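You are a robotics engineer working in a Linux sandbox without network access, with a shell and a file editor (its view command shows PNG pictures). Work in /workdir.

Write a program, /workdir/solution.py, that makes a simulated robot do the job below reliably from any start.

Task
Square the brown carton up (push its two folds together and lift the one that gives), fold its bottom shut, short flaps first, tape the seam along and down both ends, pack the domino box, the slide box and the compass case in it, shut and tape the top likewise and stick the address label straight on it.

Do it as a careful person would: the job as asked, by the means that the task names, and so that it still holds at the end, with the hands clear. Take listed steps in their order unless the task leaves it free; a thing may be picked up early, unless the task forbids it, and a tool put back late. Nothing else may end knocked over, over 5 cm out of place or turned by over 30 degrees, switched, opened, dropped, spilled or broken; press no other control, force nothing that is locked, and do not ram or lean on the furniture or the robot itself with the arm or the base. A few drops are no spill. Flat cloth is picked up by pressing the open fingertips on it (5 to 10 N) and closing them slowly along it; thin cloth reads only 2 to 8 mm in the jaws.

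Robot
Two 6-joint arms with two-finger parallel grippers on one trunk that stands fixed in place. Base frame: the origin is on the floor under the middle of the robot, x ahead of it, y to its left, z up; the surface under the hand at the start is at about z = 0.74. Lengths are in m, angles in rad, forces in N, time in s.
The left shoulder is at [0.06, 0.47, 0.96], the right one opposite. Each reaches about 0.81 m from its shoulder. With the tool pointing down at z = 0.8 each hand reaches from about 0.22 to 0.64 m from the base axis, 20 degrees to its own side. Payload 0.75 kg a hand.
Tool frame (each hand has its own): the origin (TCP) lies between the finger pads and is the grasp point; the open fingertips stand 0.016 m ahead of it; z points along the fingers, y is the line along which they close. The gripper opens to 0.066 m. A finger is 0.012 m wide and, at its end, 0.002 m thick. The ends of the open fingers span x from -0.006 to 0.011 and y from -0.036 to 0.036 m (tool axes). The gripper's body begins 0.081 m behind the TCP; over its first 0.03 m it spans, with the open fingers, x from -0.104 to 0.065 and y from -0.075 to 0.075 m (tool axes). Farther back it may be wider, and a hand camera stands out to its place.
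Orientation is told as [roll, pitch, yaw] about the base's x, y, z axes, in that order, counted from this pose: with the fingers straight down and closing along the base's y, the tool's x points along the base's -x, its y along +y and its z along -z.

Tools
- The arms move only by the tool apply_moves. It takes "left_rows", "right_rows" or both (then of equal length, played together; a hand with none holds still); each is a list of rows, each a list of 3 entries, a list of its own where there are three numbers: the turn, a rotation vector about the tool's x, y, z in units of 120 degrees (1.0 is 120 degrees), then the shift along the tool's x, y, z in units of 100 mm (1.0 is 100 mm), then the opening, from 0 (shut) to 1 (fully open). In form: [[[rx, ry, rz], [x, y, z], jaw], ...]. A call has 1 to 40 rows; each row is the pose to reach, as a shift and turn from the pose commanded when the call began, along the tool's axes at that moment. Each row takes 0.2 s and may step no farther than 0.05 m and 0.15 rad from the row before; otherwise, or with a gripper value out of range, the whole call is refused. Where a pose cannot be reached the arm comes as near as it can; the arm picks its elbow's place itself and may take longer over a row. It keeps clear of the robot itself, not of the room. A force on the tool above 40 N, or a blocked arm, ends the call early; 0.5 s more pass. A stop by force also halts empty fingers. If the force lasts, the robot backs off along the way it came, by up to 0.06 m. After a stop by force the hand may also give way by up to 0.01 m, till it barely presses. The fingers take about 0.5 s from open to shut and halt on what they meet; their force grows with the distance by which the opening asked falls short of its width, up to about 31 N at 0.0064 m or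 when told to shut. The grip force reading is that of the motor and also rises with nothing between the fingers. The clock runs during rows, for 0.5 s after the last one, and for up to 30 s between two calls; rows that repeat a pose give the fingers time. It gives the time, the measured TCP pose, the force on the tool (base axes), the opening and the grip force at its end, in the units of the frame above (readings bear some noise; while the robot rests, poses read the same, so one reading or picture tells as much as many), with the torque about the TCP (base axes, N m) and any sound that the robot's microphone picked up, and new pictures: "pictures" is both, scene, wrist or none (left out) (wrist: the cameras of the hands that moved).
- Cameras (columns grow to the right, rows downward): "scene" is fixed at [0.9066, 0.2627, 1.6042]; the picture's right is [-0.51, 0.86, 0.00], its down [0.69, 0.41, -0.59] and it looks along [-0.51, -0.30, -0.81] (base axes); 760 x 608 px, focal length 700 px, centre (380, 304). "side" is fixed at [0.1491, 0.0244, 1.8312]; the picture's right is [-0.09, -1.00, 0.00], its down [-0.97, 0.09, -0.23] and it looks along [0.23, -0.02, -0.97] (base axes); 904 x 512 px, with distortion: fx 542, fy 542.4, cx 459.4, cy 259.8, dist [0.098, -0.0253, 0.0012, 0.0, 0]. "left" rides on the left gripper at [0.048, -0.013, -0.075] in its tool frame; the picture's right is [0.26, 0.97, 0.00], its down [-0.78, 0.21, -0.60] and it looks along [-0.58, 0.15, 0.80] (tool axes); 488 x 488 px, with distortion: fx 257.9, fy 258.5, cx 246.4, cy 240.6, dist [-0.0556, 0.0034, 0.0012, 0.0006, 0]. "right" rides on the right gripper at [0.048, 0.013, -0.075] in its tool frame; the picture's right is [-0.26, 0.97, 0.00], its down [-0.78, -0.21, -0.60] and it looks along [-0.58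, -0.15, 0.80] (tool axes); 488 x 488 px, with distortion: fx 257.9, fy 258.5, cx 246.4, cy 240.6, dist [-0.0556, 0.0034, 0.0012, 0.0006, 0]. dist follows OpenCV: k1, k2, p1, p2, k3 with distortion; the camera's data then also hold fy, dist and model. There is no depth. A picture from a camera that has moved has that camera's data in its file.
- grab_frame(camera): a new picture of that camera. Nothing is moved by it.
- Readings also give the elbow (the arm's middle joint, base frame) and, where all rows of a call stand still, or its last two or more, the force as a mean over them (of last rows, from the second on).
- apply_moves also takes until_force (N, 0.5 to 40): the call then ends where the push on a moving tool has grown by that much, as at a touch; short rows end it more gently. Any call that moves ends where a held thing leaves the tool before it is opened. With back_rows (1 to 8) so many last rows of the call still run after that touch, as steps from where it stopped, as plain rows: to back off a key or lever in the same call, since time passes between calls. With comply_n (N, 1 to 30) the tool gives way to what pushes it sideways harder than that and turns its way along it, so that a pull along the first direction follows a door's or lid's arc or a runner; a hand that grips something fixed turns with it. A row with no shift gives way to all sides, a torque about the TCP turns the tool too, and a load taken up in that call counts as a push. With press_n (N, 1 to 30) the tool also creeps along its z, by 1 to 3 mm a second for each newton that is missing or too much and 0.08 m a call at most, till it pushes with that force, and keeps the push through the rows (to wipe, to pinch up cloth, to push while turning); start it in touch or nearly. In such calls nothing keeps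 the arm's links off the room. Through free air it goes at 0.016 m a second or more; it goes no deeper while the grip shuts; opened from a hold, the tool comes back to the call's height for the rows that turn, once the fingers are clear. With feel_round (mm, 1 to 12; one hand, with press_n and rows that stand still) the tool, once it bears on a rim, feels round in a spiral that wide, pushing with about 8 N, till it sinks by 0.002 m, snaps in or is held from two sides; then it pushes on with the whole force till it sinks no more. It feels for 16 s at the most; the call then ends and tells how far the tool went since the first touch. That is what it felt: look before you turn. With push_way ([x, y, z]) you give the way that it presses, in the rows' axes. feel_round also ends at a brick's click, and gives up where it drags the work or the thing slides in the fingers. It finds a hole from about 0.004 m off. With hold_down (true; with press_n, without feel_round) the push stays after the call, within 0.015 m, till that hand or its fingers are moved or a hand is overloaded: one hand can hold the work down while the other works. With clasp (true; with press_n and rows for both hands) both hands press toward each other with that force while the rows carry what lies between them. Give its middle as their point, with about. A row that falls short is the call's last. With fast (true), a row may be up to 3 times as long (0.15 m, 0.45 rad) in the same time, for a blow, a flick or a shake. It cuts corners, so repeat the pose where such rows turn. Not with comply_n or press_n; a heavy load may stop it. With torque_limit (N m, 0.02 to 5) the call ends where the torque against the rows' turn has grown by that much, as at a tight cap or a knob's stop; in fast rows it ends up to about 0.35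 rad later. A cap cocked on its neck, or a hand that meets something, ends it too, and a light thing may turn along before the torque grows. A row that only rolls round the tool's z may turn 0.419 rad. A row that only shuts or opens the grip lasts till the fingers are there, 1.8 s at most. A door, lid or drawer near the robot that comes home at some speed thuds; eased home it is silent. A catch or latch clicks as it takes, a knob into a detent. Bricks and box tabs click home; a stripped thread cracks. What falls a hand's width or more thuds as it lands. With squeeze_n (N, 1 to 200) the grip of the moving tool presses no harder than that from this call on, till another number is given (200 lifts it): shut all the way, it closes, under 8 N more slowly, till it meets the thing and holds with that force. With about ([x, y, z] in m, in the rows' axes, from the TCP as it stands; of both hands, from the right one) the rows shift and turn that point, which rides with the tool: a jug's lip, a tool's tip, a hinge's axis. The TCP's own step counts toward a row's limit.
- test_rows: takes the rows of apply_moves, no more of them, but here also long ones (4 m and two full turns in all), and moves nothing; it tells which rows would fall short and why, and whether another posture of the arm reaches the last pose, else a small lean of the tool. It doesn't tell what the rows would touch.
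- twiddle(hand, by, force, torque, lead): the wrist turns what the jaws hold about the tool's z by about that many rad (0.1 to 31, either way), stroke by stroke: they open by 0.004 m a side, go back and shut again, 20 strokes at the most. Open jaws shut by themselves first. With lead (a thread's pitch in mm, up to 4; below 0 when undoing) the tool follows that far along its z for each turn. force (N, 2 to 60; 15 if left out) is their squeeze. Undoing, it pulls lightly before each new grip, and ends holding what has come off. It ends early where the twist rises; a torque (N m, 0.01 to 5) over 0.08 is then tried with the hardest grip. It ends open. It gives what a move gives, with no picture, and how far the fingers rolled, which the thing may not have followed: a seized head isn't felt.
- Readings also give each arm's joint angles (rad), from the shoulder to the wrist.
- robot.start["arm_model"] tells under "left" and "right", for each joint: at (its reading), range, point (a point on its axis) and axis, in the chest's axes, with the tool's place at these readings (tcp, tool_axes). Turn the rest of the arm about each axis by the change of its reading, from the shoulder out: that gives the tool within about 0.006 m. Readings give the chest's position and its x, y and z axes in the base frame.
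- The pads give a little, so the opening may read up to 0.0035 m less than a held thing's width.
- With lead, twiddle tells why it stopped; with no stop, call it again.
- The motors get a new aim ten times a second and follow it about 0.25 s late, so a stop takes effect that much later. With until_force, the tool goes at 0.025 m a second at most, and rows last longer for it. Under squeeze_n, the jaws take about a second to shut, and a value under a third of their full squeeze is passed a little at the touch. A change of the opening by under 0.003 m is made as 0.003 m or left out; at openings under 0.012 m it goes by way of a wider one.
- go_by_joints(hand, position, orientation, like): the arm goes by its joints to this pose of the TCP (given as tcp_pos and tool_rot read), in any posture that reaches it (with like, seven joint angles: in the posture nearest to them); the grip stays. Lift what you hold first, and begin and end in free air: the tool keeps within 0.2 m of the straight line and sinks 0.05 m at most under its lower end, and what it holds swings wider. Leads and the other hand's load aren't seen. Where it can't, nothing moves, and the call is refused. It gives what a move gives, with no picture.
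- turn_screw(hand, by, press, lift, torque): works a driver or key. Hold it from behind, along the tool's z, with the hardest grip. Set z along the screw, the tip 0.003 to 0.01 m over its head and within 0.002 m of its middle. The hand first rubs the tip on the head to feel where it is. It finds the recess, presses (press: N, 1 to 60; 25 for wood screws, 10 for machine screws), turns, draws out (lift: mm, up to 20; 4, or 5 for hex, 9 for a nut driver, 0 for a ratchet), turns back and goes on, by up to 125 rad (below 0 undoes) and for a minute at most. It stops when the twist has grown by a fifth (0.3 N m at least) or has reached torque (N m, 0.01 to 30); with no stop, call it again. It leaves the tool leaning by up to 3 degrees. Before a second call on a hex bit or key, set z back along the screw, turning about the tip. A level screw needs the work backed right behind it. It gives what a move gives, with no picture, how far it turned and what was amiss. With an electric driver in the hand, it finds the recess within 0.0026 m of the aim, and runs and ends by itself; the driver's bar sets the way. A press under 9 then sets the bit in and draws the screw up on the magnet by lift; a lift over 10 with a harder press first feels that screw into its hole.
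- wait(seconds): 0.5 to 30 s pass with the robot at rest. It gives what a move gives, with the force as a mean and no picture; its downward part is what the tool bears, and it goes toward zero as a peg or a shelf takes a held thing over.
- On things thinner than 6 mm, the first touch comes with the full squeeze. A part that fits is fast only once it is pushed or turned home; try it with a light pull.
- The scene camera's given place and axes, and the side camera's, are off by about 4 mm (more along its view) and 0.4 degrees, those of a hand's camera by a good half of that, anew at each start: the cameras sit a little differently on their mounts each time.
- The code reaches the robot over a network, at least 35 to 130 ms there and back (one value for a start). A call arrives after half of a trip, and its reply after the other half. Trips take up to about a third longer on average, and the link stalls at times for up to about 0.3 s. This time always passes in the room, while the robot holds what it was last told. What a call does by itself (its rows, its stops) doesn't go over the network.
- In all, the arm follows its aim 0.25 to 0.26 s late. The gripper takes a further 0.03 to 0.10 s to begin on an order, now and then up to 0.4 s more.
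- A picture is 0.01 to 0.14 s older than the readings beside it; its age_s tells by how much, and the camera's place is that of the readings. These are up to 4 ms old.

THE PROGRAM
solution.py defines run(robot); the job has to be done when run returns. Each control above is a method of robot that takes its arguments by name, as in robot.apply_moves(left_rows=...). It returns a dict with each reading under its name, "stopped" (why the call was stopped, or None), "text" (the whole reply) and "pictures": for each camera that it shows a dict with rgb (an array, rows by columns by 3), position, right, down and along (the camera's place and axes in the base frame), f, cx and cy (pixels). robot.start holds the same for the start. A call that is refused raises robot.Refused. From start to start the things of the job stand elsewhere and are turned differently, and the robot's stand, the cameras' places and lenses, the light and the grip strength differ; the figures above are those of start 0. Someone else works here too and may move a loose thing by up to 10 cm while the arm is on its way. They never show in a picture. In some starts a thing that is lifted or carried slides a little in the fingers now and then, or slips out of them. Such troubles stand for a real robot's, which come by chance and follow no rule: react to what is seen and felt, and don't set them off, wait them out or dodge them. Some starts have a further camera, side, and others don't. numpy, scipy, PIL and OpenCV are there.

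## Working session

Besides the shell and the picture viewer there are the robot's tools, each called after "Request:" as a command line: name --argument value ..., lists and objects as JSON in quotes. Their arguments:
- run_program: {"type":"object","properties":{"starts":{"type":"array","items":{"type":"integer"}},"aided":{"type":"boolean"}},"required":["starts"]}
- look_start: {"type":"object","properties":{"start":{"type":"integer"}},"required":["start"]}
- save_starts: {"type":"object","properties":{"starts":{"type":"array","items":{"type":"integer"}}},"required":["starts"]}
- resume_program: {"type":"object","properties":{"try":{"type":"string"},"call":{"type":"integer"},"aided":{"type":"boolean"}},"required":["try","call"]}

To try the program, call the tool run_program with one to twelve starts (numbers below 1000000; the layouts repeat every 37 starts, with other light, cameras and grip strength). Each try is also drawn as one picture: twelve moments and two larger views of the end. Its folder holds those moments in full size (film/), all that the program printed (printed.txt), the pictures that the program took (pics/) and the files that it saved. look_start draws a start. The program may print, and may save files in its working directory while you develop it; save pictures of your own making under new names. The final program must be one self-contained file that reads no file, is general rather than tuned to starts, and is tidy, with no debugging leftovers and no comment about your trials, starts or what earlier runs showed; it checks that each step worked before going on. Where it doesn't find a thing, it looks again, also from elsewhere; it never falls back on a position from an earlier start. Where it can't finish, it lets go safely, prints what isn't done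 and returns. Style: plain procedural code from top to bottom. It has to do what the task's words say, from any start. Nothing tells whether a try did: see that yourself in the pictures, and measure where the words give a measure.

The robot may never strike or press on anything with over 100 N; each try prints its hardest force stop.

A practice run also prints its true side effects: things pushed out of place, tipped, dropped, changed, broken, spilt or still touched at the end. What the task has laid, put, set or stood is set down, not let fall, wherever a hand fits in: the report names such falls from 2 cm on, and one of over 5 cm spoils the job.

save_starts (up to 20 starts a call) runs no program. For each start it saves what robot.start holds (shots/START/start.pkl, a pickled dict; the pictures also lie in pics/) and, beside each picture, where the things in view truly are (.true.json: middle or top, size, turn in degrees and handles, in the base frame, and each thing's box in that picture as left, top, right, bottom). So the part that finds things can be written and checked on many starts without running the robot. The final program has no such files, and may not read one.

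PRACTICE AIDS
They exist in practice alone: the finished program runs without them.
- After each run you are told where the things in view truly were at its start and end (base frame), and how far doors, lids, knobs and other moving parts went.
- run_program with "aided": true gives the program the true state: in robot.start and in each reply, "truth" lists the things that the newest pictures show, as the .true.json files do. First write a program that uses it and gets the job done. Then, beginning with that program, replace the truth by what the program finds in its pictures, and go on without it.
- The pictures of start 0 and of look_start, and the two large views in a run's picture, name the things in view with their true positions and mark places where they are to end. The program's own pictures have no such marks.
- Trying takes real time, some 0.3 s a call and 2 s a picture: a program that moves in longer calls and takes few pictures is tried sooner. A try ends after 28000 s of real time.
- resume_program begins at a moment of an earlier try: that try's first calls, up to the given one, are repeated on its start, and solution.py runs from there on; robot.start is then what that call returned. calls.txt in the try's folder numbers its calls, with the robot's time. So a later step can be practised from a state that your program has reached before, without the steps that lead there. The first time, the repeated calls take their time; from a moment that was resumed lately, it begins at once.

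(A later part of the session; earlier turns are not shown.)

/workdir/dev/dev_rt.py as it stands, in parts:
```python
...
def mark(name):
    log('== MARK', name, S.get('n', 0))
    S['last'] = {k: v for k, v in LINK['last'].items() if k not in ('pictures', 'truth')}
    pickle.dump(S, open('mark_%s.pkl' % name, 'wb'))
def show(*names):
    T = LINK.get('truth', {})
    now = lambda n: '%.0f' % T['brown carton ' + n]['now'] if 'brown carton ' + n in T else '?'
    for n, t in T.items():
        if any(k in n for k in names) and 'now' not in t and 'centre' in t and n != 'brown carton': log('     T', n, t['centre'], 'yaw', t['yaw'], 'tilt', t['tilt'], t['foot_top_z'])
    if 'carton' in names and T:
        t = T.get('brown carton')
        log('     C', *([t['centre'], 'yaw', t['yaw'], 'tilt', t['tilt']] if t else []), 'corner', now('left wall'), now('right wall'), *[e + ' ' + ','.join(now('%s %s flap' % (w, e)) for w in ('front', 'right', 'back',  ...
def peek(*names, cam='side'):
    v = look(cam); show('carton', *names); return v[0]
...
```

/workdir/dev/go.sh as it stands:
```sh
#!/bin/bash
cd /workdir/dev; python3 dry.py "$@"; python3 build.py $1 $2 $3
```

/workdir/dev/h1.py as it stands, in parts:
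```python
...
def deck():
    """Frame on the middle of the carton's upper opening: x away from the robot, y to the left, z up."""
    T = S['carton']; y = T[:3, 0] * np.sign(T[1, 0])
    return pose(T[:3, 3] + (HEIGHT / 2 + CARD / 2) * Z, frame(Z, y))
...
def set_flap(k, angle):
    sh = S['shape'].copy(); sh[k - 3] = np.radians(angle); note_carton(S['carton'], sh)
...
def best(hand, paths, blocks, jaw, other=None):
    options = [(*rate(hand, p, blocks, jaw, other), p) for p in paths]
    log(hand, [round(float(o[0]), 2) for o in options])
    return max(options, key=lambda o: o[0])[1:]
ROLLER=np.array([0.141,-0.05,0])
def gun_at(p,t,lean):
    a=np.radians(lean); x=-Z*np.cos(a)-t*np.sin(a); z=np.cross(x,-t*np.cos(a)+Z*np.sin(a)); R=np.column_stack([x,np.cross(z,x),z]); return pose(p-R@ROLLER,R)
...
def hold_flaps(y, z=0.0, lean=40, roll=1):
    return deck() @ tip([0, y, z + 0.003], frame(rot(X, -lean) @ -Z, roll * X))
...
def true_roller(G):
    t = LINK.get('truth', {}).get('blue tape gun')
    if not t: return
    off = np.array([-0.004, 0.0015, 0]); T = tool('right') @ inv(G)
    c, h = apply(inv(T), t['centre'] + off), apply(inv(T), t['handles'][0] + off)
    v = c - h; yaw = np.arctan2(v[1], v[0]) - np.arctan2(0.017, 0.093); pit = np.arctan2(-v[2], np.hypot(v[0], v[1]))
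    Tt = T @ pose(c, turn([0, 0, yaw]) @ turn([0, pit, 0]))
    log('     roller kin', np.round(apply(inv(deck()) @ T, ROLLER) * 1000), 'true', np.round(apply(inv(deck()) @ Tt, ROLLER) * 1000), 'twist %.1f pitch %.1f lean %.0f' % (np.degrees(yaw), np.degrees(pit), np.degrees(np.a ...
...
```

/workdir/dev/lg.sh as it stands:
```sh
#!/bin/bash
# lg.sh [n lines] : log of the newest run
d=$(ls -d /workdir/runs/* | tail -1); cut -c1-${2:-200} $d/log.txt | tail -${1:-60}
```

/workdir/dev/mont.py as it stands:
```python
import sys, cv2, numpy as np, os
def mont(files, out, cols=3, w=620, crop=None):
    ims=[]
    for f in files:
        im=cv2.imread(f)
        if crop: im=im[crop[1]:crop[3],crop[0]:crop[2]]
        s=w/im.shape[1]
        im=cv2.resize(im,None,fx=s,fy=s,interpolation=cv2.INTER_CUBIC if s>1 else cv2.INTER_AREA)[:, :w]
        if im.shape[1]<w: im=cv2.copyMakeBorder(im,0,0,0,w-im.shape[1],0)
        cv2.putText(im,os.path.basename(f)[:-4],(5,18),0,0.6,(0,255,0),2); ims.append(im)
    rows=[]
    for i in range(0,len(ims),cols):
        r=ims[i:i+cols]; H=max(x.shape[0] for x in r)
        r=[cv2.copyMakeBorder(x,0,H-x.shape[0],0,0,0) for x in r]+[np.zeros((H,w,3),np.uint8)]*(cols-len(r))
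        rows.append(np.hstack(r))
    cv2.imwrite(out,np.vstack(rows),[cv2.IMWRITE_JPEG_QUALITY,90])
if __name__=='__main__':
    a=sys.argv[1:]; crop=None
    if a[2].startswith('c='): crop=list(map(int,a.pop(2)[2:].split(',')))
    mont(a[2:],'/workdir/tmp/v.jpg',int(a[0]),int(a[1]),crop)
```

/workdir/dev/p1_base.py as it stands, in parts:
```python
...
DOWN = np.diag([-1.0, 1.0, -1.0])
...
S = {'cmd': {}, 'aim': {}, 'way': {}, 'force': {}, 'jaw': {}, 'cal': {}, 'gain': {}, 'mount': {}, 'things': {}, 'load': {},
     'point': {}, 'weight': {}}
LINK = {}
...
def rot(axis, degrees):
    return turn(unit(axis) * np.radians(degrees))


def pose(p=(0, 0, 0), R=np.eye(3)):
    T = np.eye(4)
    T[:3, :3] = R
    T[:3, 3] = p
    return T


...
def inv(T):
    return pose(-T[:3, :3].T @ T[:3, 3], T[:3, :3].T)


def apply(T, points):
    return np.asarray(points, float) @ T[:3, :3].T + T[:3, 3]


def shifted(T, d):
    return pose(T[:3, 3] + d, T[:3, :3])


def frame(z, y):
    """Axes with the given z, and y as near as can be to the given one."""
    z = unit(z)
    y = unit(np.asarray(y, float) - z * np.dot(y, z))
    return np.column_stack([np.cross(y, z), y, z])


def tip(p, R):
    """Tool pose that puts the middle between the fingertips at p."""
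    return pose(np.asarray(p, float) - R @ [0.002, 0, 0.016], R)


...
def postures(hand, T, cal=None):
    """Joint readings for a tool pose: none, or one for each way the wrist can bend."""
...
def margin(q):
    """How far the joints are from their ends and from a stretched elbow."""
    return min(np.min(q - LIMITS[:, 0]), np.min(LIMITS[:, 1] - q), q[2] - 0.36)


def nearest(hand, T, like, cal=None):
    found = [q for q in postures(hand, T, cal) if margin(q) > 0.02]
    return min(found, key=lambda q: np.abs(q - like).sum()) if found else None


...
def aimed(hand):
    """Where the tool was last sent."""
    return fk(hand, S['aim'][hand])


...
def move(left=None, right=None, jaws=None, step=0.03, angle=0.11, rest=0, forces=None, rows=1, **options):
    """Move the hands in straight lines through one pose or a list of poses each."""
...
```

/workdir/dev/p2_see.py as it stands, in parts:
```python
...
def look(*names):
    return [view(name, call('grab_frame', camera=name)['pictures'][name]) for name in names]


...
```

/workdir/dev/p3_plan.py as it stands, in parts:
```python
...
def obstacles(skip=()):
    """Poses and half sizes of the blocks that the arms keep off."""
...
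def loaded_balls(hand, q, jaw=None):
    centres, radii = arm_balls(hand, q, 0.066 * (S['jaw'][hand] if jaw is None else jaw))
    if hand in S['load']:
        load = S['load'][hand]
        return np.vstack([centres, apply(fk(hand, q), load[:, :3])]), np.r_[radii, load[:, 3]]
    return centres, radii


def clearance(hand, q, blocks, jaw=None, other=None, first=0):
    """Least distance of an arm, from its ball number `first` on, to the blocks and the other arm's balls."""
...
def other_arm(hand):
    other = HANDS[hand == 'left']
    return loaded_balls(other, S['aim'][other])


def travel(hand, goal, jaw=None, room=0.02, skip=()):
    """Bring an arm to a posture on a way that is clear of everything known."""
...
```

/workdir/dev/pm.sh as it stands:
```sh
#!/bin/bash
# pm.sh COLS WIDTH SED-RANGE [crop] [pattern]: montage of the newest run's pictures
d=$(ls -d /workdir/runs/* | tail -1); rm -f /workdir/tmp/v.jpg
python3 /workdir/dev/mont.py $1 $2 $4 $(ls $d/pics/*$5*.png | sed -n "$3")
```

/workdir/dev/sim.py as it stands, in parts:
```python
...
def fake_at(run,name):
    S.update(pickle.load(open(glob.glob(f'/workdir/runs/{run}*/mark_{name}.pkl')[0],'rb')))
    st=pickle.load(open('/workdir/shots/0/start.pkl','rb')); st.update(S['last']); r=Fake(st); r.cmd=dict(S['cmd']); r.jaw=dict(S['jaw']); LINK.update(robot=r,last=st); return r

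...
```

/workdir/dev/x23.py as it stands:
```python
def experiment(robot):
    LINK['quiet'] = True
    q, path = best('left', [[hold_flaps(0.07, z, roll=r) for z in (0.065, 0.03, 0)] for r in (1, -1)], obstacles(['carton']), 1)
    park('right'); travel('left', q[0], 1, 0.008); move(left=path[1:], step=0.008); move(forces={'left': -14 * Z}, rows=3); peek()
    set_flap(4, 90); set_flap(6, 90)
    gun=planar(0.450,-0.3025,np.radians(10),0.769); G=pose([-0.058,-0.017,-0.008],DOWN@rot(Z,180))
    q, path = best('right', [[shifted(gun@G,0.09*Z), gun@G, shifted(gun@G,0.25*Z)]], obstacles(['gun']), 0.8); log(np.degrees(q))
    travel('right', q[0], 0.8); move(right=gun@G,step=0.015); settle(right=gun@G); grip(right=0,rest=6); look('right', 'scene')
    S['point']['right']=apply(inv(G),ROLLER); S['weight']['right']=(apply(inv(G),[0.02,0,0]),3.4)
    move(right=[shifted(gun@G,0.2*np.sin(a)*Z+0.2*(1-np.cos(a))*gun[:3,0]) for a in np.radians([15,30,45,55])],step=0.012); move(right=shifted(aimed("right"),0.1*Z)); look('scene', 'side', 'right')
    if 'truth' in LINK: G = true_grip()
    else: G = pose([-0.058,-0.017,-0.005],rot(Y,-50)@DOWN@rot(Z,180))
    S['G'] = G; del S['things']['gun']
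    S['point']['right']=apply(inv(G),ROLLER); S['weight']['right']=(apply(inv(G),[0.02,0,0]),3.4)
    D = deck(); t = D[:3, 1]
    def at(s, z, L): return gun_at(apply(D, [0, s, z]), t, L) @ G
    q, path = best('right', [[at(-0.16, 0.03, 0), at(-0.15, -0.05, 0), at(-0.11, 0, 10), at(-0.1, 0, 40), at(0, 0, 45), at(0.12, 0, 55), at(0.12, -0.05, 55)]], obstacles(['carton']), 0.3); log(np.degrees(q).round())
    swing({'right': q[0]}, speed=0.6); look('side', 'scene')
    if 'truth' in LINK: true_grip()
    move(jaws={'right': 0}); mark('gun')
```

```bash
cd /workdir/dev; grep -n "subdivide" p3_plan.py; cat > /tmp/dbg.py <<'E'
import sys
exec(open('/workdir/dev/sim.py').read())
exec(open('/workdir/dev/h1.py').read())
r=fake_at('044','turned')
D=deck(); t=D[:3,1]; print(D)
for lam in (46,50):
  G=pose([-0.0606,-0.017,-0.0147], rot(Y,-lam)@DOWN@rot(Z,180))
  for s,z,L in [(-0.16,0.03,0),(-0.15,0.02,10),(-0.15,-0.05,0),(-0.11,0,10),(-0.1,0,40),(0,0,45),(0.12,0,55),(0.12,-0.05,55)]:
    T=gun_at(apply(D,[0,s,z]),t,L)@G
    print(lam,s,z,L,T[:3,3].round(3),[ (np.degrees(q).round().astype(int).tolist(), round(margin(q),2)) for q in postures('right',T)])
E
python3 /tmp/dbg.py
```

```text
124:    poses = poses[:1] + subdivide({hand: poses}, 0.08, 0.3)[hand]
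[[ 0.3756 -0.9268  0.      0.3732]
 [ 0.9268  0.3756  0.     -0.0347]
 [-0.      0.      1.      0.9134]
 [ 0.      0.      0.      1.    ]]
46 -0.16 0.03 0 [ 0.558 -0.094  1.145] []
46 -0.15 0.02 10 [ 0.515 -0.077  1.138] [([35, 25, 51, 19, 62, -38], np.float64(0.53)), ([35, 25, 51, -161, -62, 142], np.float64(0.24))]
46 -0.15 -0.05 0 [ 0.548 -0.09   1.065] [([29, 31, 54, 30, 61, -45], np.float64(0.58)), ([29, 31, 54, -150, -61, 135], np.float64(0.44))]
46 -0.11 0 10 [ 0.478 -0.061  1.118] [([39, 19, 65, 17, 54, -36], np.float64(0.77)), ([39, 19, 65, -163, -54, 144], np.float64(0.2))]
46 -0.1 0 40 [ 0.375 -0.019  1.089] [([63, 8, 91, -42, 36, 4], np.float64(1.08)), ([63, 8, 91, 138, -36, -176], np.float64(-0.01))]
46 0 0 45 [0.268 0.024 1.079] [([80, 10, 91, -59, 49, 24], np.float64(1.04)), ([80, 10, 91, 121, -49, -156], np.float64(0.33))]
46 0.12 0 55 [0.132 0.079 1.056] [([100, 24, 78, -68, 69, 32], np.float64(0.8)), ([100, 24, 78, 112, -69, -148], np.float64(0.47))]
46 0.12 -0.05 55 [0.132 0.079 1.006] [([100, 27, 83, -71, 66, 40], np.float64(0.74)), ([100, 27, 83, 109, -66, -140], np.float64(0.61))]
50 -0.16 0.03 0 [ 0.558 -0.094  1.145] []
50 -0.15 0.02 10 [ 0.515 -0.077  1.138] [([36, 28, 44, 15, 69, -35], np.float64(0.41)), ([36, 28, 44, -165, -69, 145], np.float64(0.17))]
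50 -0.15 -0.05 0 [ 0.548 -0.09   1.065] [([30, 34, 48, 26, 67, -41], np.float64(0.47)), ([30, 34, 48, -154, -67, 139], np.float64(0.37))]
50 -0.11 0 10 [ 0.478 -0.061  1.118] [([40, 21, 59, 13, 60, -33], np.float64(0.67)), ([40, 21, 59, -167, -60, 147], np.float64(0.14))]
50 -0.1 0 40 [ 0.375 -0.019  1.089] [([64, 10, 87, -41, 42, 3], np.float64(1.05)), ([64, 10, 87, 139, -42, -177], np.float64(-0.04))]
50 0 0 45 [0.268 0.024 1.079] [([81, 12, 87, -55, 54, 21], np.float64(1.01)), ([81, 12, 87, 125, -54, -159], np.float64(0.28))]
50 0.12 0 55 [0.132 0.079 1.056] [([100, 27, 73, -65, 74, 29], np.float64(0.75)), ([100, 27, 73, 115, -74, -151], np.float64(0.41))]
50 0.12 -0.05 55 [0.132 0.079 1.006] [([100, 29, 79, -67, 70, 36], np.float64(0.71)), ([100, 29, 79, 113, -70, -144], np.float64(0.55))]
```

```bash
cd /workdir/dev; sed -i 's/\[\[at(-0.16, 0.03, 0), at(-0.15, -0.05, 0)/[[at(-0.15, 0.02, 12), at(-0.15, -0.05, 0)/' x23.py; ./go.sh x23.py 044 turned
```

```text
dry ok, t=35
resume 044_start9 call 273
```

Request:
resume_program --try "044_start9" --call 273 --aided true

```text
start 9: the program ran to its end; ended at 670 s after 19 calls; force stops 0; side effects: lot carton back bottom is still touched; lot carton front bottom is still touched; lot gun is still touched; picture: runs/046_start9/film.png
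truly, at the start (base frame, m): brown carton middle [0.45, 0.067, 0.742], turned -90.0 degrees; domino box middle [0.402, 0.382, 0.758], turned 126.0 degrees; brown carton inside top [0.408, 0.067, 0.818], turned -90.0 degrees; slide box middle [0.284, 0.271, 0.758], turned -89.0 degrees; compass case middle [0.492, -0.448, 0.755], turned -164.0 degrees; address label middle [0.526, 0.308, 0.815], turned -90.0 degrees; brown carton back bottom flap middle [0.364, -0.082, 0.751], turned to 0.0 degrees (shut 90.0, open 0.0); label feeder middle [0.561, 0.307, 0.777], turned -90.0 degrees; brown carton back wall middle [0.45, -0.082, 0.751], turned to 178.0 degrees (shut 90.0, open 0.0); brown carton front bottom flap middle [0.364, 0.067, 0.742], turned to 0.0 degrees (shut 90.0, open 0.0); brown carton back top flap middle [0.536, -0.082, 0.751], turned to 0.0 degrees (shut 90.0, open 0.0); brown carton left bottom flap middle [0.368, 0.103, 0.748], turned to 0.0 degrees (shut 90.0, open 0.0); blue tape gun middle [0.454, -0.304, 0.769], turned 10.0 degrees; brown carton left wall middle [0.45, 0.103, 0.748], turned to 2.0 degrees (shut 90.0, open 0.0); brown carton front top flap middle [0.536, 0.067, 0.742], turned to 0.0 degrees (shut 90.0, open 0.0); brown carton left top flap middle [0.532, 0.103, 0.748], turned to 0.0 degrees (shut 90.0, open 0.0)
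truly, at the end (base frame, m): brown carton middle [0.346, -0.104, 0.864], turned -22.0 degrees; domino box middle [0.402, 0.382, 0.758], turned 126.0 degrees; brown carton inside top [0.374, -0.032, 0.906], turned -22.0 degrees; slide box middle [0.284, 0.271, 0.758], turned -89.0 degrees; compass case middle [0.492, -0.448, 0.755], turned -164.0 degrees; address label middle [0.526, 0.308, 0.815], turned -90.0 degrees; brown carton left bottom flap middle [0.308, -0.008, 0.908], turned to 90.0 degrees (shut 90.0, open 0.0); brown carton left wall middle [0.273, 0.008, 0.864], turned to 87.4 degrees (shut 90.0, open 0.0); brown carton front bottom flap middle [0.36, -0.068, 0.912], turned to 90.3 degrees (shut 90.0, open 0.0); blue tape gun middle [0.532, -0.096, 1.08], turned -25.0 degrees; brown carton back bottom flap middle [0.394, 0.001, 0.912], turned to 90.3 degrees (shut 90.0, open 0.0); brown carton back wall middle [0.409, 0.036, 0.864], turned to 92.6 degrees (shut 90.0, open 0.0); brown carton right bottom flap middle [0.446, -0.06, 0.908], turned to 90.0 degrees (shut 90.0, open 0.0); brown carton left top flap middle [0.273, 0.008, 0.781], turned to 0.0 degrees (shut 90.0, open 0.0); brown carton back top flap middle [0.408, 0.035, 0.778], turned to 1.6 degrees (shut 90.0, open 0.0); brown carton right wall middle [0.481, -0.075, 0.864], turned to 87.4 degrees (shut 90.0, open 0.0)
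truly, parts that move: brown carton back bottom flap turns from 90 (shut) to 0 (open) degrees: 0 at the start, 0 to 90.3 on the way, 90.3 at the end; brown carton back wall turns from 90 (shut) to 0 (open) degrees: 178 at the start, 92.6 to 178 on the way, 92.6 at the end; brown carton front bottom flap turns from 90 (shut) to 0 (open) degrees: 0 at the start, 0 to 90.3 on the way, 90.3 at the end; brown carton back top flap turns from 90 (shut) to 0 (open) degrees: 0 at the start, -0.1 to 1.6 on the way, 1.6 at the end; brown carton left bottom flap turns from 90 (shut) to 0 (open) degrees: 0 at the start, 0 to 90 on the way, 90 at the end; brown carton left wall turns from 90 (shut) to 0 (open) degrees: 2 at the start, 2 to 87.4 on the way, 87.4 at the end; brown carton front top flap turns from 90 (shut) to 0 (open) degrees: 0 at the start, -2.1 to 0 on the way, -2.1 at the end; brown carton left top flap turns from 90 (shut) to 0 (open) degrees: 0 at the start, 0 to 0 on the way, 0 at the end
```

```bash
cd /workdir/dev; ./lg.sh 20; ls ../runs/046*/pics; ./pm.sh 3 500 '5,8p'
```

```text
 [  22.3492   17.4973  115.3345    1.0737   46.9548 -167.2778]
 [  22.3      10.19    111.5686    1.0185   58.0281 -167.2372]
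 [  22.2509    4.9576  105.397     0.9862   69.4321 -167.2143]
 [  22.2018    1.9631   96.8322    0.9699   80.9915 -167.2008]]
     grip: lambda 46.3 tcp in gun [-60.4 -20.2 -15.3] dy -17.3
right [0.43]
[[ 37.  23.  55.  16.  60. -38.]
 [ 33.  26.  55.  23.  60. -41.]
 [ 30.  31.  54.  30.  61. -44.]
 [ 35.  24.  61.  24.  57. -41.]
 [ 40.  19.  65.  16.  54. -35.]
 [ 51.  11.  81.  -8.  40. -22.]
 [ 63.   9.  91. -43.  36.   5.]
 [ 72.   9.  92. -53.  42.  17.]
 [ 81.  11.  91. -59.  49.  24.]
 [ 91.  17.  86. -65.  59.  30.]
 [100.  25.  78. -67.  69.  32.]
 [100.  28.  83. -71.  67.  40.]]
     grip: lambda 46.2 tcp in gun [-60.9 -16.4 -12.8] dy -17.3
== MARK gun 292
330_side.json
330_side.png
334_right.json
334_right.png
335_scene.json
335_scene.png
338_scene.json
338_scene.png
339_side.json
339_side.png
340_right.json
340_right.png
342_side.json
342_side.png
343_scene.json
343_scene.png
```

View /workdir/tmp/v.jpg

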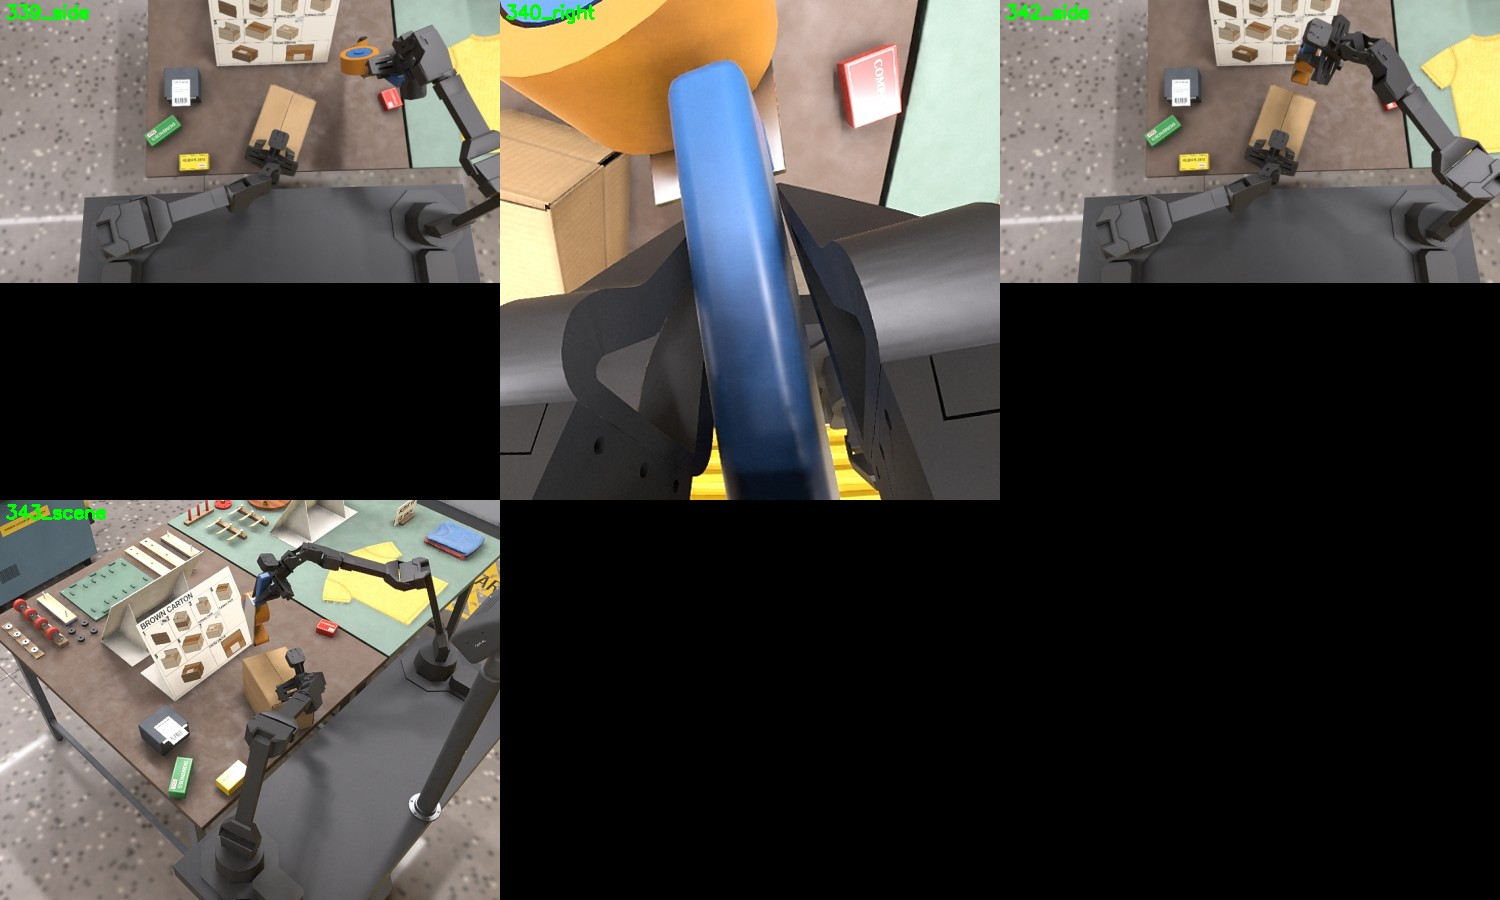

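```bash
cd /workdir/dev; cat x19.py; cat x20.py; grep -i "tape" ../shots/9/pics/*.true.json | head -5 | cut -c1-600
```

```text
def experiment(robot):
    G = G33; D = deck(); t = D[:3, 1]
    def at(s, z, L): return gun_at(apply(D, [0, s, z]), t, L) @ G
    e = 0.114 + 0.0125
    def see(*c): look('scene', *c); true_roller(G)
    move(right=[at(-0.15, -0.05, 0)], step=0.015); see(); move(right=at(-e + 0.008, -0.05, 0), step=0.005); move(forces={'right': 4 * t}, rows=3, rest=3); see()
    move(right=at(-e + 0.008, -0.01, 0), step=0.005); see()
    move(right=at(-e + 0.008, 0.03, 0), step=0.004, forces={'right': 1 * t}); see()
    move(right=at(-0.07, 0.03, -5), step=0.004, forces={'right': 4 * t}); see()
    move(right=at(-0.06, 0.0105, -10), forces={'right': -8 * Z + 4 * t}, rows=6); see()
    move(right=at(-0.0, 0.0105, -10), step=0.006); see('side')
    move(left=shifted(aimed('left'), 0.05 * Z + 0.12 * Y), forces={'left': 0 * Z}, step=0.015); peek()
    move(right=at(0.09, 0.0105, -15), step=0.006); see()
    move(jaws={'right': 0}); mark('along')
def experiment(robot):
    G = G33; note_carton(shifted(S['carton'], 0.02 * Y)); D = deck(); t = D[:3, 1]
    def at(s, z, L, x=0): return gun_at(apply(D, [x, s, z]), t, L) @ G
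    def see(*c): look('scene', *c); true_roller(G); show('carton')
    log('lift')
    move(right=at(0.07, 0.0125, -15), forces={'right': 0 * t}, rows=3)
    for s, z in ((0.07, 0.03), (0.07, 0.05), (0.06, 0.07), (0.04, 0.1), (0.0, 0.14)): move(right=at(s, z, -15), step=0.006); see()
    log('hops')
    move(right=at(-0.1, 0.04, 0, 0.04)); s = -0.1
    for hop in (0.0, 0.012, 0.024, 0.036):
        s += hop; log('hop', hop)
        move(right=at(s, 0.025, 0, 0.04), step=0.01); move(right=at(s, 0.0105, 0, 0.04), forces={'right': -6 * Z}, rows=4)
        s += 0.015; move(right=at(s, 0.0105, 0, 0.04), step=0.005); move(right=at(s, 0.025, 0, 0.04), forces={'right': 0 * Z}, rows=3); see()
    log('lean')
    move(right=at(s, 0.0105, 0, 0.04), forces={'right': -6 * Z}, rows=4)
    for L in (-15, -22, -28, -34, -40, -46):
        s += 0.004; move(right=at(s, 0.0105, L, 0.04), step=0.01, angle=0.04); see()
../shots/9/pics/000_left.true.json:{"time_s": 0.0, "things": [{"name": "brown carton", "centre": [0.45, 0.067, 0.742], "size": [0.22, 0.096, 0.004], "yaw": -90.0, "tilt": 0, "foot_top_z": [0.74, 0.743], "box": [124, 14, 134, 110]}, {"name": "domino box", "centre": [0.402, 0.382, 0.758], "size": [0.125, 0.052, 0.036], "yaw": 126.0, "tilt": 0, "foot_top_z": [0.74, 0.776], "box": [251, 20, 381, 121]}, {"name": "brown carton inside", "top": [0.408, 0.067, 0.818], "size": [0.208, 0.138], "yaw": -90.0}, {"name": "slide box", "centre": [0.284, 0.271, 0.758], "size": [0.1, 0.055, 0.036], "yaw": -89.0,
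../shots/9/pics/000_right.true.json:{"time_s": 0.0, "things": [{"name": "brown carton", "centre": [0.45, 0.067, 0.742], "size": [0.22, 0.096, 0.004], "yaw": -90.0, "tilt": 0, "foot_top_z": [0.74, 0.743]}, {"name": "domino box", "centre": [0.402, 0.382, 0.758], "size": [0.125, 0.052, 0.036], "yaw": 126.0, "tilt": 0, "foot_top_z": [0.74, 0.776]}, {"name": "brown carton inside", "top": [0.408, 0.067, 0.818], "size": [0.208, 0.138], "yaw": -90.0}, {"name": "slide box", "centre": [0.284, 0.271, 0.758], "size": [0.1, 0.055, 0.036], "yaw": -89.0, "tilt": 0, "foot_top_z": [0.74, 0.776]}, {"name": "com
../shots/9/pics/000_scene.true.json:{"time_s": 0.0, "things": [{"name": "brown carton", "centre": [0.45, 0.067, 0.742], "size": [0.22, 0.096, 0.004], "yaw": -90.0, "tilt": 0, "foot_top_z": [0.74, 0.743]}, {"name": "domino box", "centre": [0.402, 0.382, 0.758], "size": [0.125, 0.052, 0.036], "yaw": 126.0, "tilt": 0, "foot_top_z": [0.74, 0.776], "box": [255, 390, 295, 454]}, {"name": "brown carton inside", "top": [0.408, 0.067, 0.818], "size": [0.208, 0.138], "yaw": -90.0}, {"name": "slide box", "centre": [0.284, 0.271, 0.758], "size": [0.1, 0.055, 0.036], "yaw": -89.0, "tilt": 0, "foot_top_z": 
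../shots/9/pics/000_side.true.json:{"time_s": 0.0, "things": [{"name": "brown carton", "centre": [0.45, 0.067, 0.742], "size": [0.22, 0.096, 0.004], "yaw": -90.0, "tilt": 0, "foot_top_z": [0.74, 0.743]}, {"name": "domino box", "centre": [0.402, 0.382, 0.758], "size": [0.125, 0.052, 0.036], "yaw": 126.0, "tilt": 0, "foot_top_z": [0.74, 0.776], "box": [260, 207, 331, 267]}, {"name": "brown carton inside", "top": [0.408, 0.067, 0.818], "size": [0.208, 0.138], "yaw": -90.0}, {"name": "slide box", "centre": [0.284, 0.271, 0.758], "size": [0.1, 0.055, 0.036], "yaw": -89.0, "tilt": 0, "foot_top_z": [
```

```bash
cd /workdir/dev; cat >> h1.py <<'E'
GUN_BALLS = np.array([[x, -0.017, 0, 0.018] for x in np.arange(-0.14, -0.03, 0.025)] + [[0.036 + 0.032 * np.cos(a), 0.0085 + 0.032 * np.sin(a), z, 0.024] for a in np.arange(0, 6.2, 0.785) for z in (-0.008, 0.008)] + [[x, y, z, 0.017] for x, y in ((0.10, -0.03), (0.125, -0.025), (0.137, -0.046)) for z in (-0.014, 0.014)])
def load_gun(G):
    S['G'] = G; S['load']['right'] = np.c_[apply(inv(G), GUN_BALLS[:, :3]), GUN_BALLS[:, 3]]
    S['point']['right'] = apply(inv(G), ROLLER); S['weight']['right'] = (apply(inv(G), [0.02, 0, 0]), 3.4)
def apart(ql, qr):
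    a, b = loaded_balls('left', ql), loaded_balls('right', qr)
    return np.min(cdist(a[0], b[0]) - a[1][:, None] - b[1])
E
cat > /tmp/dbg.py <<'E'
import sys
exec(open('/workdir/dev/sim.py').read())
exec(open('/workdir/dev/h1.py').read())
r=fake_at('046','gun')
D=deck(); t=D[:3,1]; G=pose([-0.0606,-0.017,-0.013], rot(Y,-46.2)@DOWN@rot(Z,180)); load_gun(G)
def at(s,z,L): return gun_at(apply(D,[0,s,z]),t,L)@G
print('now', np.degrees(S['aim']['left']).round())
for y in (0.07,0.09):
 for lean in (40,55,65):
  for roll in (1,-1):
    for ql in postures('left',hold_flaps(y,0,lean,roll)):
        if ql[4]<0: continue
        print(y,lean,roll,np.degrees(ql).round(),round(margin(ql),2),'clr %.3f'%clearance('left',ql,obstacles(),1,first=6),[round(apart(ql,nearest('right',at(s,0.0125,L),S['aim']['right']))*1000) for s,L in ((-0.11,20),(-0.11,40),(-0.08,40),(-0.05,40),(-0.02,40),(-0.05,30),(-0.02,30),(0.0,20))])
E
python3 /tmp/dbg.py
```

```text
now [ 75.  24.  91. -47.  46.  78.]
0.07 40 1 [ 75.  24.  91. -47.  46.  78.] 0.81 clr 0.001 [86, 12, 9, -8, -25, 25, 7, 21]
0.07 40 -1 [  76.   24.   92.  -48.   46. -101.] 0.81 clr 0.001 [143, 69, 45, 22, 4, 67, 46, 45]
0.07 55 1 [ 79.  24. 100. -75.  45. 106.] 0.8 clr -0.000 [120, 31, 21, 23, 5, 49, 39, 57]
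0.07 55 -1 [ 80.  24. 101. -76.  45. -73.] 0.8 clr -0.000 [165, 89, 84, 73, 53, 104, 74, 57]
0.07 65 1 [ 82.  26. 104. -92.  50. 123.] 0.77 clr -0.001 [146, 54, 38, 31, 28, 67, 57, 58]
0.07 65 -1 [ 82.  26. 104. -93.  50. -56.] 0.76 clr -0.001 [166, 102, 95, 91, 73, 105, 76, 58]
0.09 40 1 [ 77.  22.  95. -49.  47.  81.] 0.84 clr 0.001 [99, 15, 13, 2, -10, 37, 19, 39]
0.09 40 -1 [ 78.  22.  95. -49.  46. -98.] 0.84 clr 0.001 [154, 79, 61, 37, 15, 83, 60, 65]
0.09 55 1 [ 82.  22. 103. -76.  46. 108.] 0.83 clr -0.000 [135, 43, 26, 20, 16, 55, 46, 69]
0.09 55 -1 [ 82.  23. 103. -76.  46. -71.] 0.83 clr -0.000 [177, 95, 87, 81, 66, 112, 94, 76]
0.09 65 1 [ 84.  25. 107. -92.  52. 124.] 0.79 clr -0.001 [162, 67, 48, 35, 32, 76, 63, 77]
0.09 65 -1 [ 84.  25. 107. -92.  52. -55.] 0.78 clr -0.001 [185, 110, 99, 93, 86, 125, 96, 77]
```

```bash
cd /workdir/dev; cat >> h1.py <<'E'
def side_press(s, z=0.0, lean=50, roll=1, x=0.06):
    return deck() @ tip([x, s, z + 0.003], frame(rot(Y, lean) @ -Z, roll * Y))
E
cat > x24.py <<'E'
def experiment(robot):
    LINK['quiet'] = True
    G = pose([-0.0606,-0.017,-0.013], rot(Y,-46.2)@DOWN@rot(Z,180)); load_gun(G)
    D = deck(); t = D[:3, 1]
    def at(s, z, L): return gun_at(apply(D, [0, s, z]), t, L) @ G
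    def see(*c): look('scene', *c); true_roller(G)
    move(left=shifted(aimed('left'), 0.07 * Z), forces={'left': 0 * Z}, step=0.01); set_flap(4, 55); set_flap(6, 55)
    q, path = best('left', [[hold_flaps(0.08, z, 55, -1) for z in (0.065, 0.03, 0)]], obstacles(['carton']), 1)
    travel('left', q[0], 1, 0.008); move(left=path[1:], step=0.008); move(forces={'left': -14 * Z}, rows=3); peek(); set_flap(4, 90); set_flap(6, 90)
    move(right=at(-0.15, -0.05, 0), step=0.012); see('left')
    move(jaws={'right': 0}); mark('ready')
    move(right=at(-0.10, -0.05, 0), step=0.006); see()
    move(right=at(-0.10, -0.02, 0), step=0.005); see()
    move(right=at(-0.10, 0.002, 5), step=0.005); see('left')
    move(right=at(-0.10, 0.0, 20), step=0.005, angle=0.05); see('left')
    move(right=at(-0.09, -0.002, 40), step=0.005, angle=0.05); see('left')
    move(right=at(-0.06, -0.008, 42), step=0.005); see('left')
    move(right=at(-0.0, -0.008, 45), step=0.006); see('left', 'side')
    move(jaws={'right': 0}); mark('half')
E
./go.sh x24.py 046 gun
```

```text
dry ok, t=33
resume 046_start9 call 292
```

Request:
resume_program --try "046_start9" --call 292 --aided true

```text
start 9: the program ran to its end; ended at 706 s after 30 calls; force stops 0; side effects: lot carton back bottom is still touched; lot carton front bottom is still touched; lot gun is still touched; picture: runs/047_start9/film.png
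truly, at the start (base frame, m): brown carton middle [0.45, 0.067, 0.742], turned -90.0 degrees; domino box middle [0.402, 0.382, 0.758], turned 126.0 degrees; brown carton inside top [0.408, 0.067, 0.818], turned -90.0 degrees; slide box middle [0.284, 0.271, 0.758], turned -89.0 degrees; compass case middle [0.492, -0.448, 0.755], turned -164.0 degrees; address label middle [0.526, 0.308, 0.815], turned -90.0 degrees; brown carton back bottom flap middle [0.364, -0.082, 0.751], turned to 0.0 degrees (shut 90.0, open 0.0); label feeder middle [0.561, 0.307, 0.777], turned -90.0 degrees; brown carton back wall middle [0.45, -0.082, 0.751], turned to 178.0 degrees (shut 90.0, open 0.0); brown carton front bottom flap middle [0.364, 0.067, 0.742], turned to 0.0 degrees (shut 90.0, open 0.0); brown carton back top flap middle [0.536, -0.082, 0.751], turned to 0.0 degrees (shut 90.0, open 0.0); brown carton left bottom flap middle [0.368, 0.103, 0.748], turned to 0.0 degrees (shut 90.0, open 0.0); blue tape gun middle [0.454, -0.304, 0.769], turned 10.0 degrees; brown carton left wall middle [0.45, 0.103, 0.748], turned to 2.0 degrees (shut 90.0, open 0.0); brown carton front top flap middle [0.536, 0.067, 0.742], turned to 0.0 degrees (shut 90.0, open 0.0); brown carton left top flap middle [0.532, 0.103, 0.748], turned to 0.0 degrees (shut 90.0, open 0.0)
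truly, at the end (base frame, m): brown carton middle [0.342, -0.103, 0.864], turned -22.0 degrees; domino box middle [0.402, 0.382, 0.758], turned 126.0 degrees; brown carton inside top [0.371, -0.032, 0.906], turned -22.0 degrees; slide box middle [0.284, 0.271, 0.758], turned -89.0 degrees; compass case middle [0.492, -0.448, 0.755], turned -164.0 degrees; address label middle [0.526, 0.308, 0.815], turned -90.0 degrees; brown carton left bottom flap middle [0.305, -0.007, 0.908], turned to 90.0 degrees (shut 90.0, open 0.0); brown carton left wall middle [0.271, 0.009, 0.864], turned to 87.4 degrees (shut 90.0, open 0.0); blue tape gun middle [0.326, -0.012, 1.054], turned -22.0 degrees; brown carton front bottom flap middle [0.357, -0.067, 0.912], turned to 90.3 degrees (shut 90.0, open 0.0); brown carton back bottom flap middle [0.392, 0.002, 0.912], turned to 90.3 degrees (shut 90.0, open 0.0); brown carton back wall middle [0.406, 0.037, 0.864], turned to 92.6 degrees (shut 90.0, open 0.0); brown carton left top flap middle [0.271, 0.009, 0.781], turned to -0.0 degrees (shut 90.0, open 0.0); brown carton right bottom flap middle [0.443, -0.059, 0.908], turned to 90.0 degrees (shut 90.0, open 0.0); brown carton back top flap middle [0.406, 0.037, 0.778], turned to 0.7 degrees (shut 90.0, open 0.0); brown carton right wall middle [0.478, -0.075, 0.864], turned to 87.4 degrees (shut 90.0, open 0.0)
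truly, parts that move: brown carton back bottom flap turns from 90 (shut) to 0 (open) degrees: 0 at the start, 0 to 90.3 on the way, 90.3 at the end; brown carton back wall turns from 90 (shut) to 0 (open) degrees: 178 at the start, 92.6 to 178 on the way, 92.6 at the end; brown carton front bottom flap turns from 90 (shut) to 0 (open) degrees: 0 at the start, 0 to 90.3 on the way, 90.3 at the end; brown carton back top flap turns from 90 (shut) to 0 (open) degrees: 0 at the start, -0.1 to 1.6 on the way, 0.7 at the end; brown carton left bottom flap turns from 90 (shut) to 0 (open) degrees: 0 at the start, 0 to 90 on the way, 90 at the end; brown carton left wall turns from 90 (shut) to 0 (open) degrees: 2 at the start, 2 to 87.4 on the way, 87.4 at the end; brown carton front top flap turns from 90 (shut) to 0 (open) degrees: 0 at the start, -2.1 to 0 on the way, -0.2 at the end; brown carton left top flap turns from 90 (shut) to 0 (open) degrees: 0 at the start, 0 to 0 on the way, -0 at the end
```

```bash
cd /workdir/dev; ./lg.sh 30; ./pm.sh 3 400 '1,6p' '' left
```

```text
left [0.43]
     C [0.342, -0.103, 0.864] yaw -22.0 tilt 90 corner 87 ? bottom 90,90,90,90 top -0,?,1,-0
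     roller kin [  -1. -153.  -50.] true [  -1. -154.  -51.] twist 0.5 pitch 0.1 lean 1 push [ 1.2 -0.3  1.1]
== MARK ready 301
     roller kin [  -8. -122.  -56.] true [  -6. -121.  -57.] twist 0.4 pitch 0.4 lean 2 push [ 3.   1.6 -3.8]
     roller kin [  -8. -121.  -23.] true [  -7. -124.  -24.] twist 1.3 pitch 0.1 lean 4 push [ 2.1  1.8 -1.8]
     roller kin [  -7. -120.   -4.] true [  -7. -122.   -5.] twist 0.9 pitch 0.1 lean 8 push [ 1.9  1.6 -1. ]
     roller kin [  -5. -119.    0.] true [  -6. -121.    0.] twist 0.9 pitch -0.2 lean 23 push [ 4.1  0.5 -2.4]
     roller kin [  -6. -114.    5.] true [  -6. -117.    8.] twist 1.3 pitch -0.1 lean 44 push [-2.4  5.1  2.6]
#315 t=702 | r [ 0.336 -0.004 1.086] e[4 0 9] r[-2.3 -2.6 2. ] F[ 1 -1 3] w21.7 heard: rip, rip
     roller kin [  2. -74.   8.] true [  3. -82.  13.] twist 2.8 pitch -0.0 lean 48 push [ 0.8  0.7 -3.8]
#318 t=705 | r [0.272 0.022 1.079] e[5 0 8] r[-2.5 -2.7 2.1] F[ 0 -4 2] w21.7 heard: rip, rip
     roller kin [  2. -15.   7.] true [  3. -23.  14.] twist 3.2 pitch -0.0 lean 52 push [-1.4  1.7 -2.7]
== MARK half 322
```

View /workdir/tmp/v.jpg

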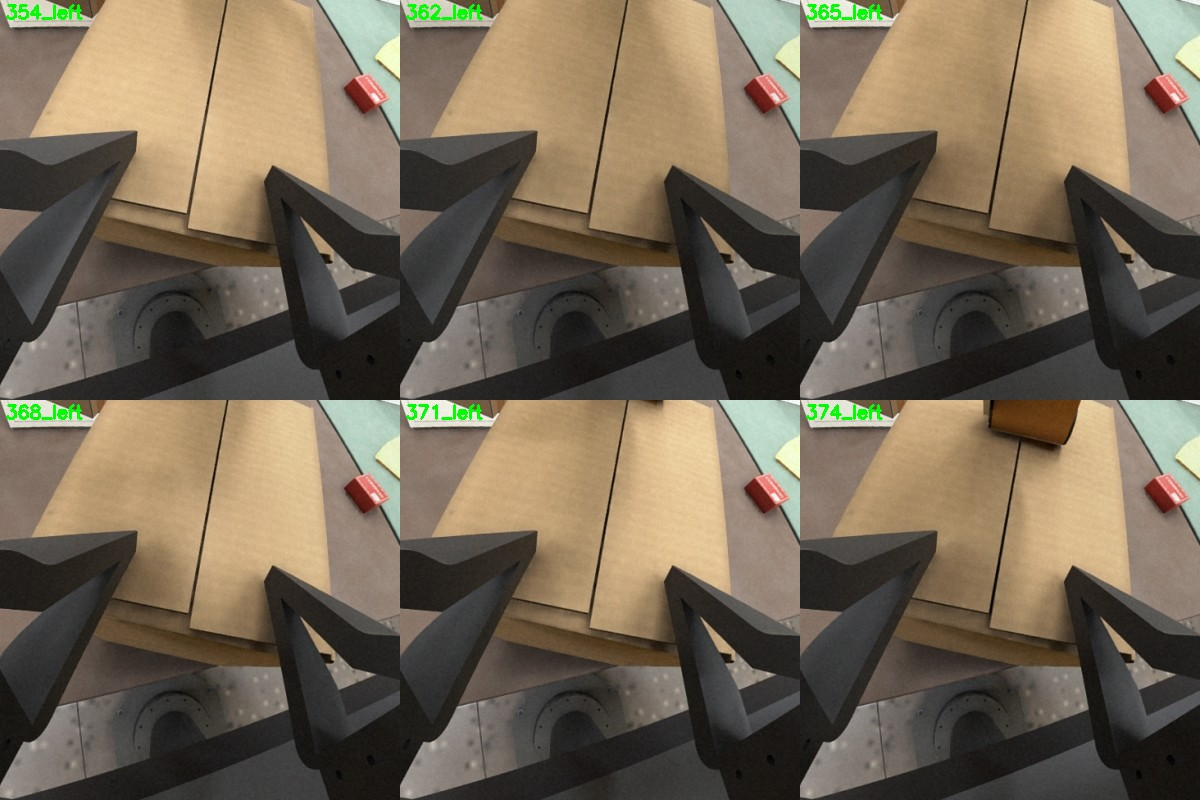

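```bash
cd /workdir/dev; ./pm.sh 4 380 '1,8p' c=340,170,500,340 scene
```

```text
(no output)
```

View /workdir/tmp/v.jpg

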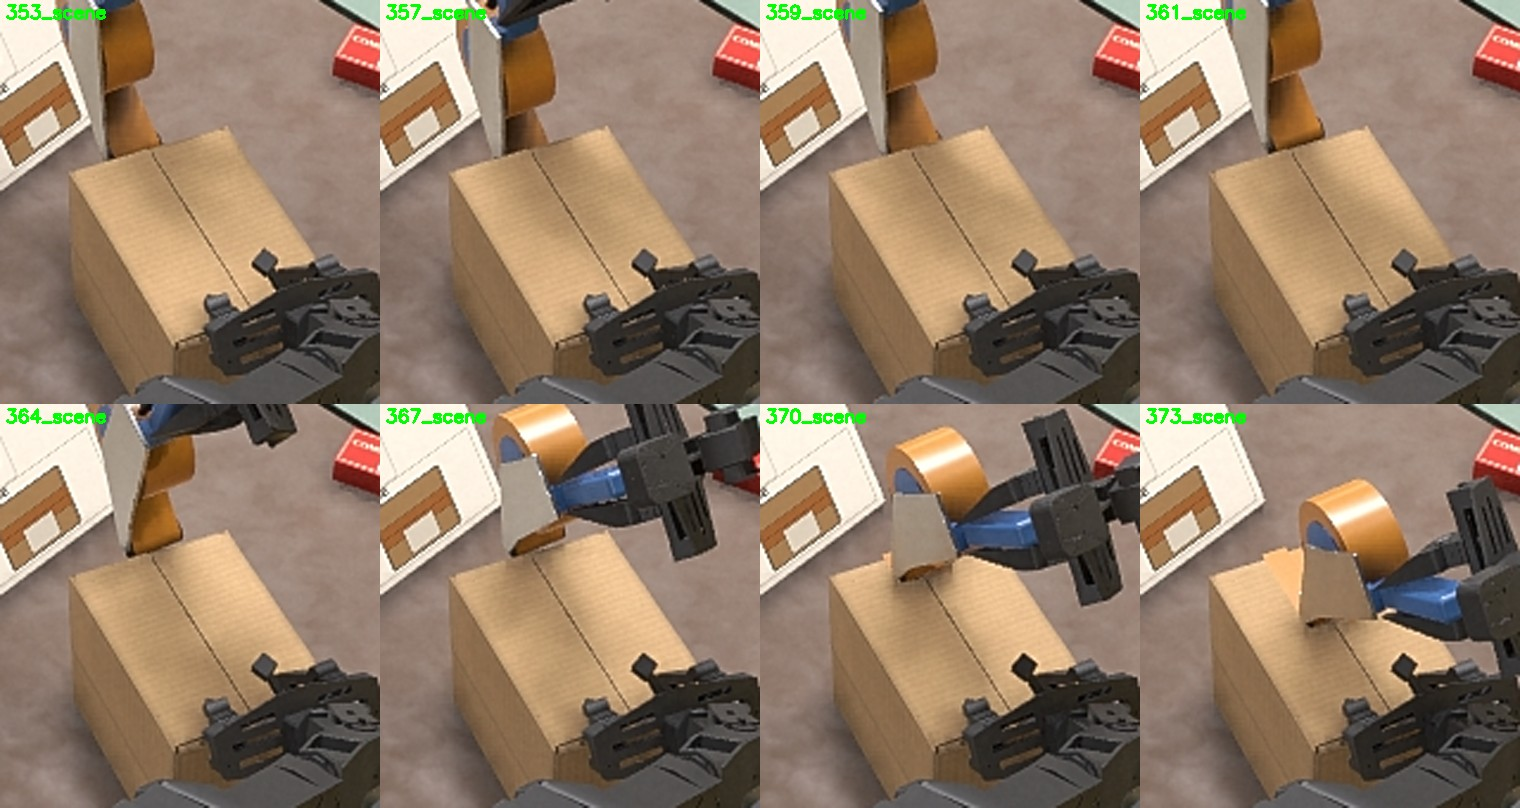

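```bash
cd /workdir/dev; cat > x25.py <<'E'
def experiment(robot):
    LINK['quiet'] = True
    G = S['G']; D = deck(); t = D[:3, 1]
    def at(s, z, L): return gun_at(apply(D, [0, s, z]), t, L) @ G
    def see(*c): look('scene', *c); true_roller(G)
    move(right=at(-0.075, -0.05, -3), step=0.006); see()
    move(right=at(-0.075, -0.008, -1), step=0.005); see()
    move(right=at(-0.083, -0.008, 20), step=0.005, angle=0.05); see()
    move(right=at(-0.083, -0.010, 40), step=0.005, angle=0.05); see()
    move(right=at(0.02, -0.012, 45), step=0.006); see('left')
    q, path = best('left', [[side_press(0.0, z, 55, r) for z in (0.03, 0)] for r in (1, -1)], obstacles(['carton']), 0, other_arm('right' if 0 else 'left'))
    move(left=shifted(aimed('left'), 0.02 * Z), forces={'left': 0 * Z}, rows=3); peek()
    travel('left', q[0], 0, 0.01); move(left=path[1], step=0.008); move(forces={'left': -14 * Z}, rows=3); peek(); see('left')
    move(jaws={'right': 0}); mark('half')
    move(right=at(0.10, -0.012, 60), step=0.006); see()
    move(right=at(0.125, -0.002, 62), step=0.004); see()
    move(right=at(0.132, -0.008, 62), step=0.003); see()
    move(right=at(0.10, -0.012, 62), step=0.004); see()
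    move(right=at(0.10, -0.04, 62), step=0.004); see('left')
    move(jaws={'right': 0}); mark('down')
    for L in (52, 44, 36): move(right=at(0.11, -0.04, L), step=0.004, angle=0.04); see()
    move(right=at(0.16, -0.04, 36), step=0.005); see()
    move(right=at(0.17, 0.05, 45), step=0.008); see('side'); show('carton')
    move(jaws={'right': 0}); mark('cut')
E
./go.sh x25.py 047 ready
```

```text
ck (most recent call last):
  File "/workdir/dev/dry.py", line 9, in <module>
    try: experiment(r); print('dry ok, t=%.0f'%r.t)
         ~~~~~~~~~~^^^
  File "x25.py", line 13, in experiment
    travel('left', q[0], 0, 0.01); move(left=path[1], step=0.008); move(forces={'left': -14 * Z}, rows=3); peek(); see('left')
    ~~~~~~^^^^^^^^^^^^^^^^^^^^^^^
  File "/workdir/dev/p3_plan.py", line 74, in travel
    raise Failed('no clear way for the %s arm' % hand)
Failed: no clear way for the left arm

resume 047_start9 call 301
```

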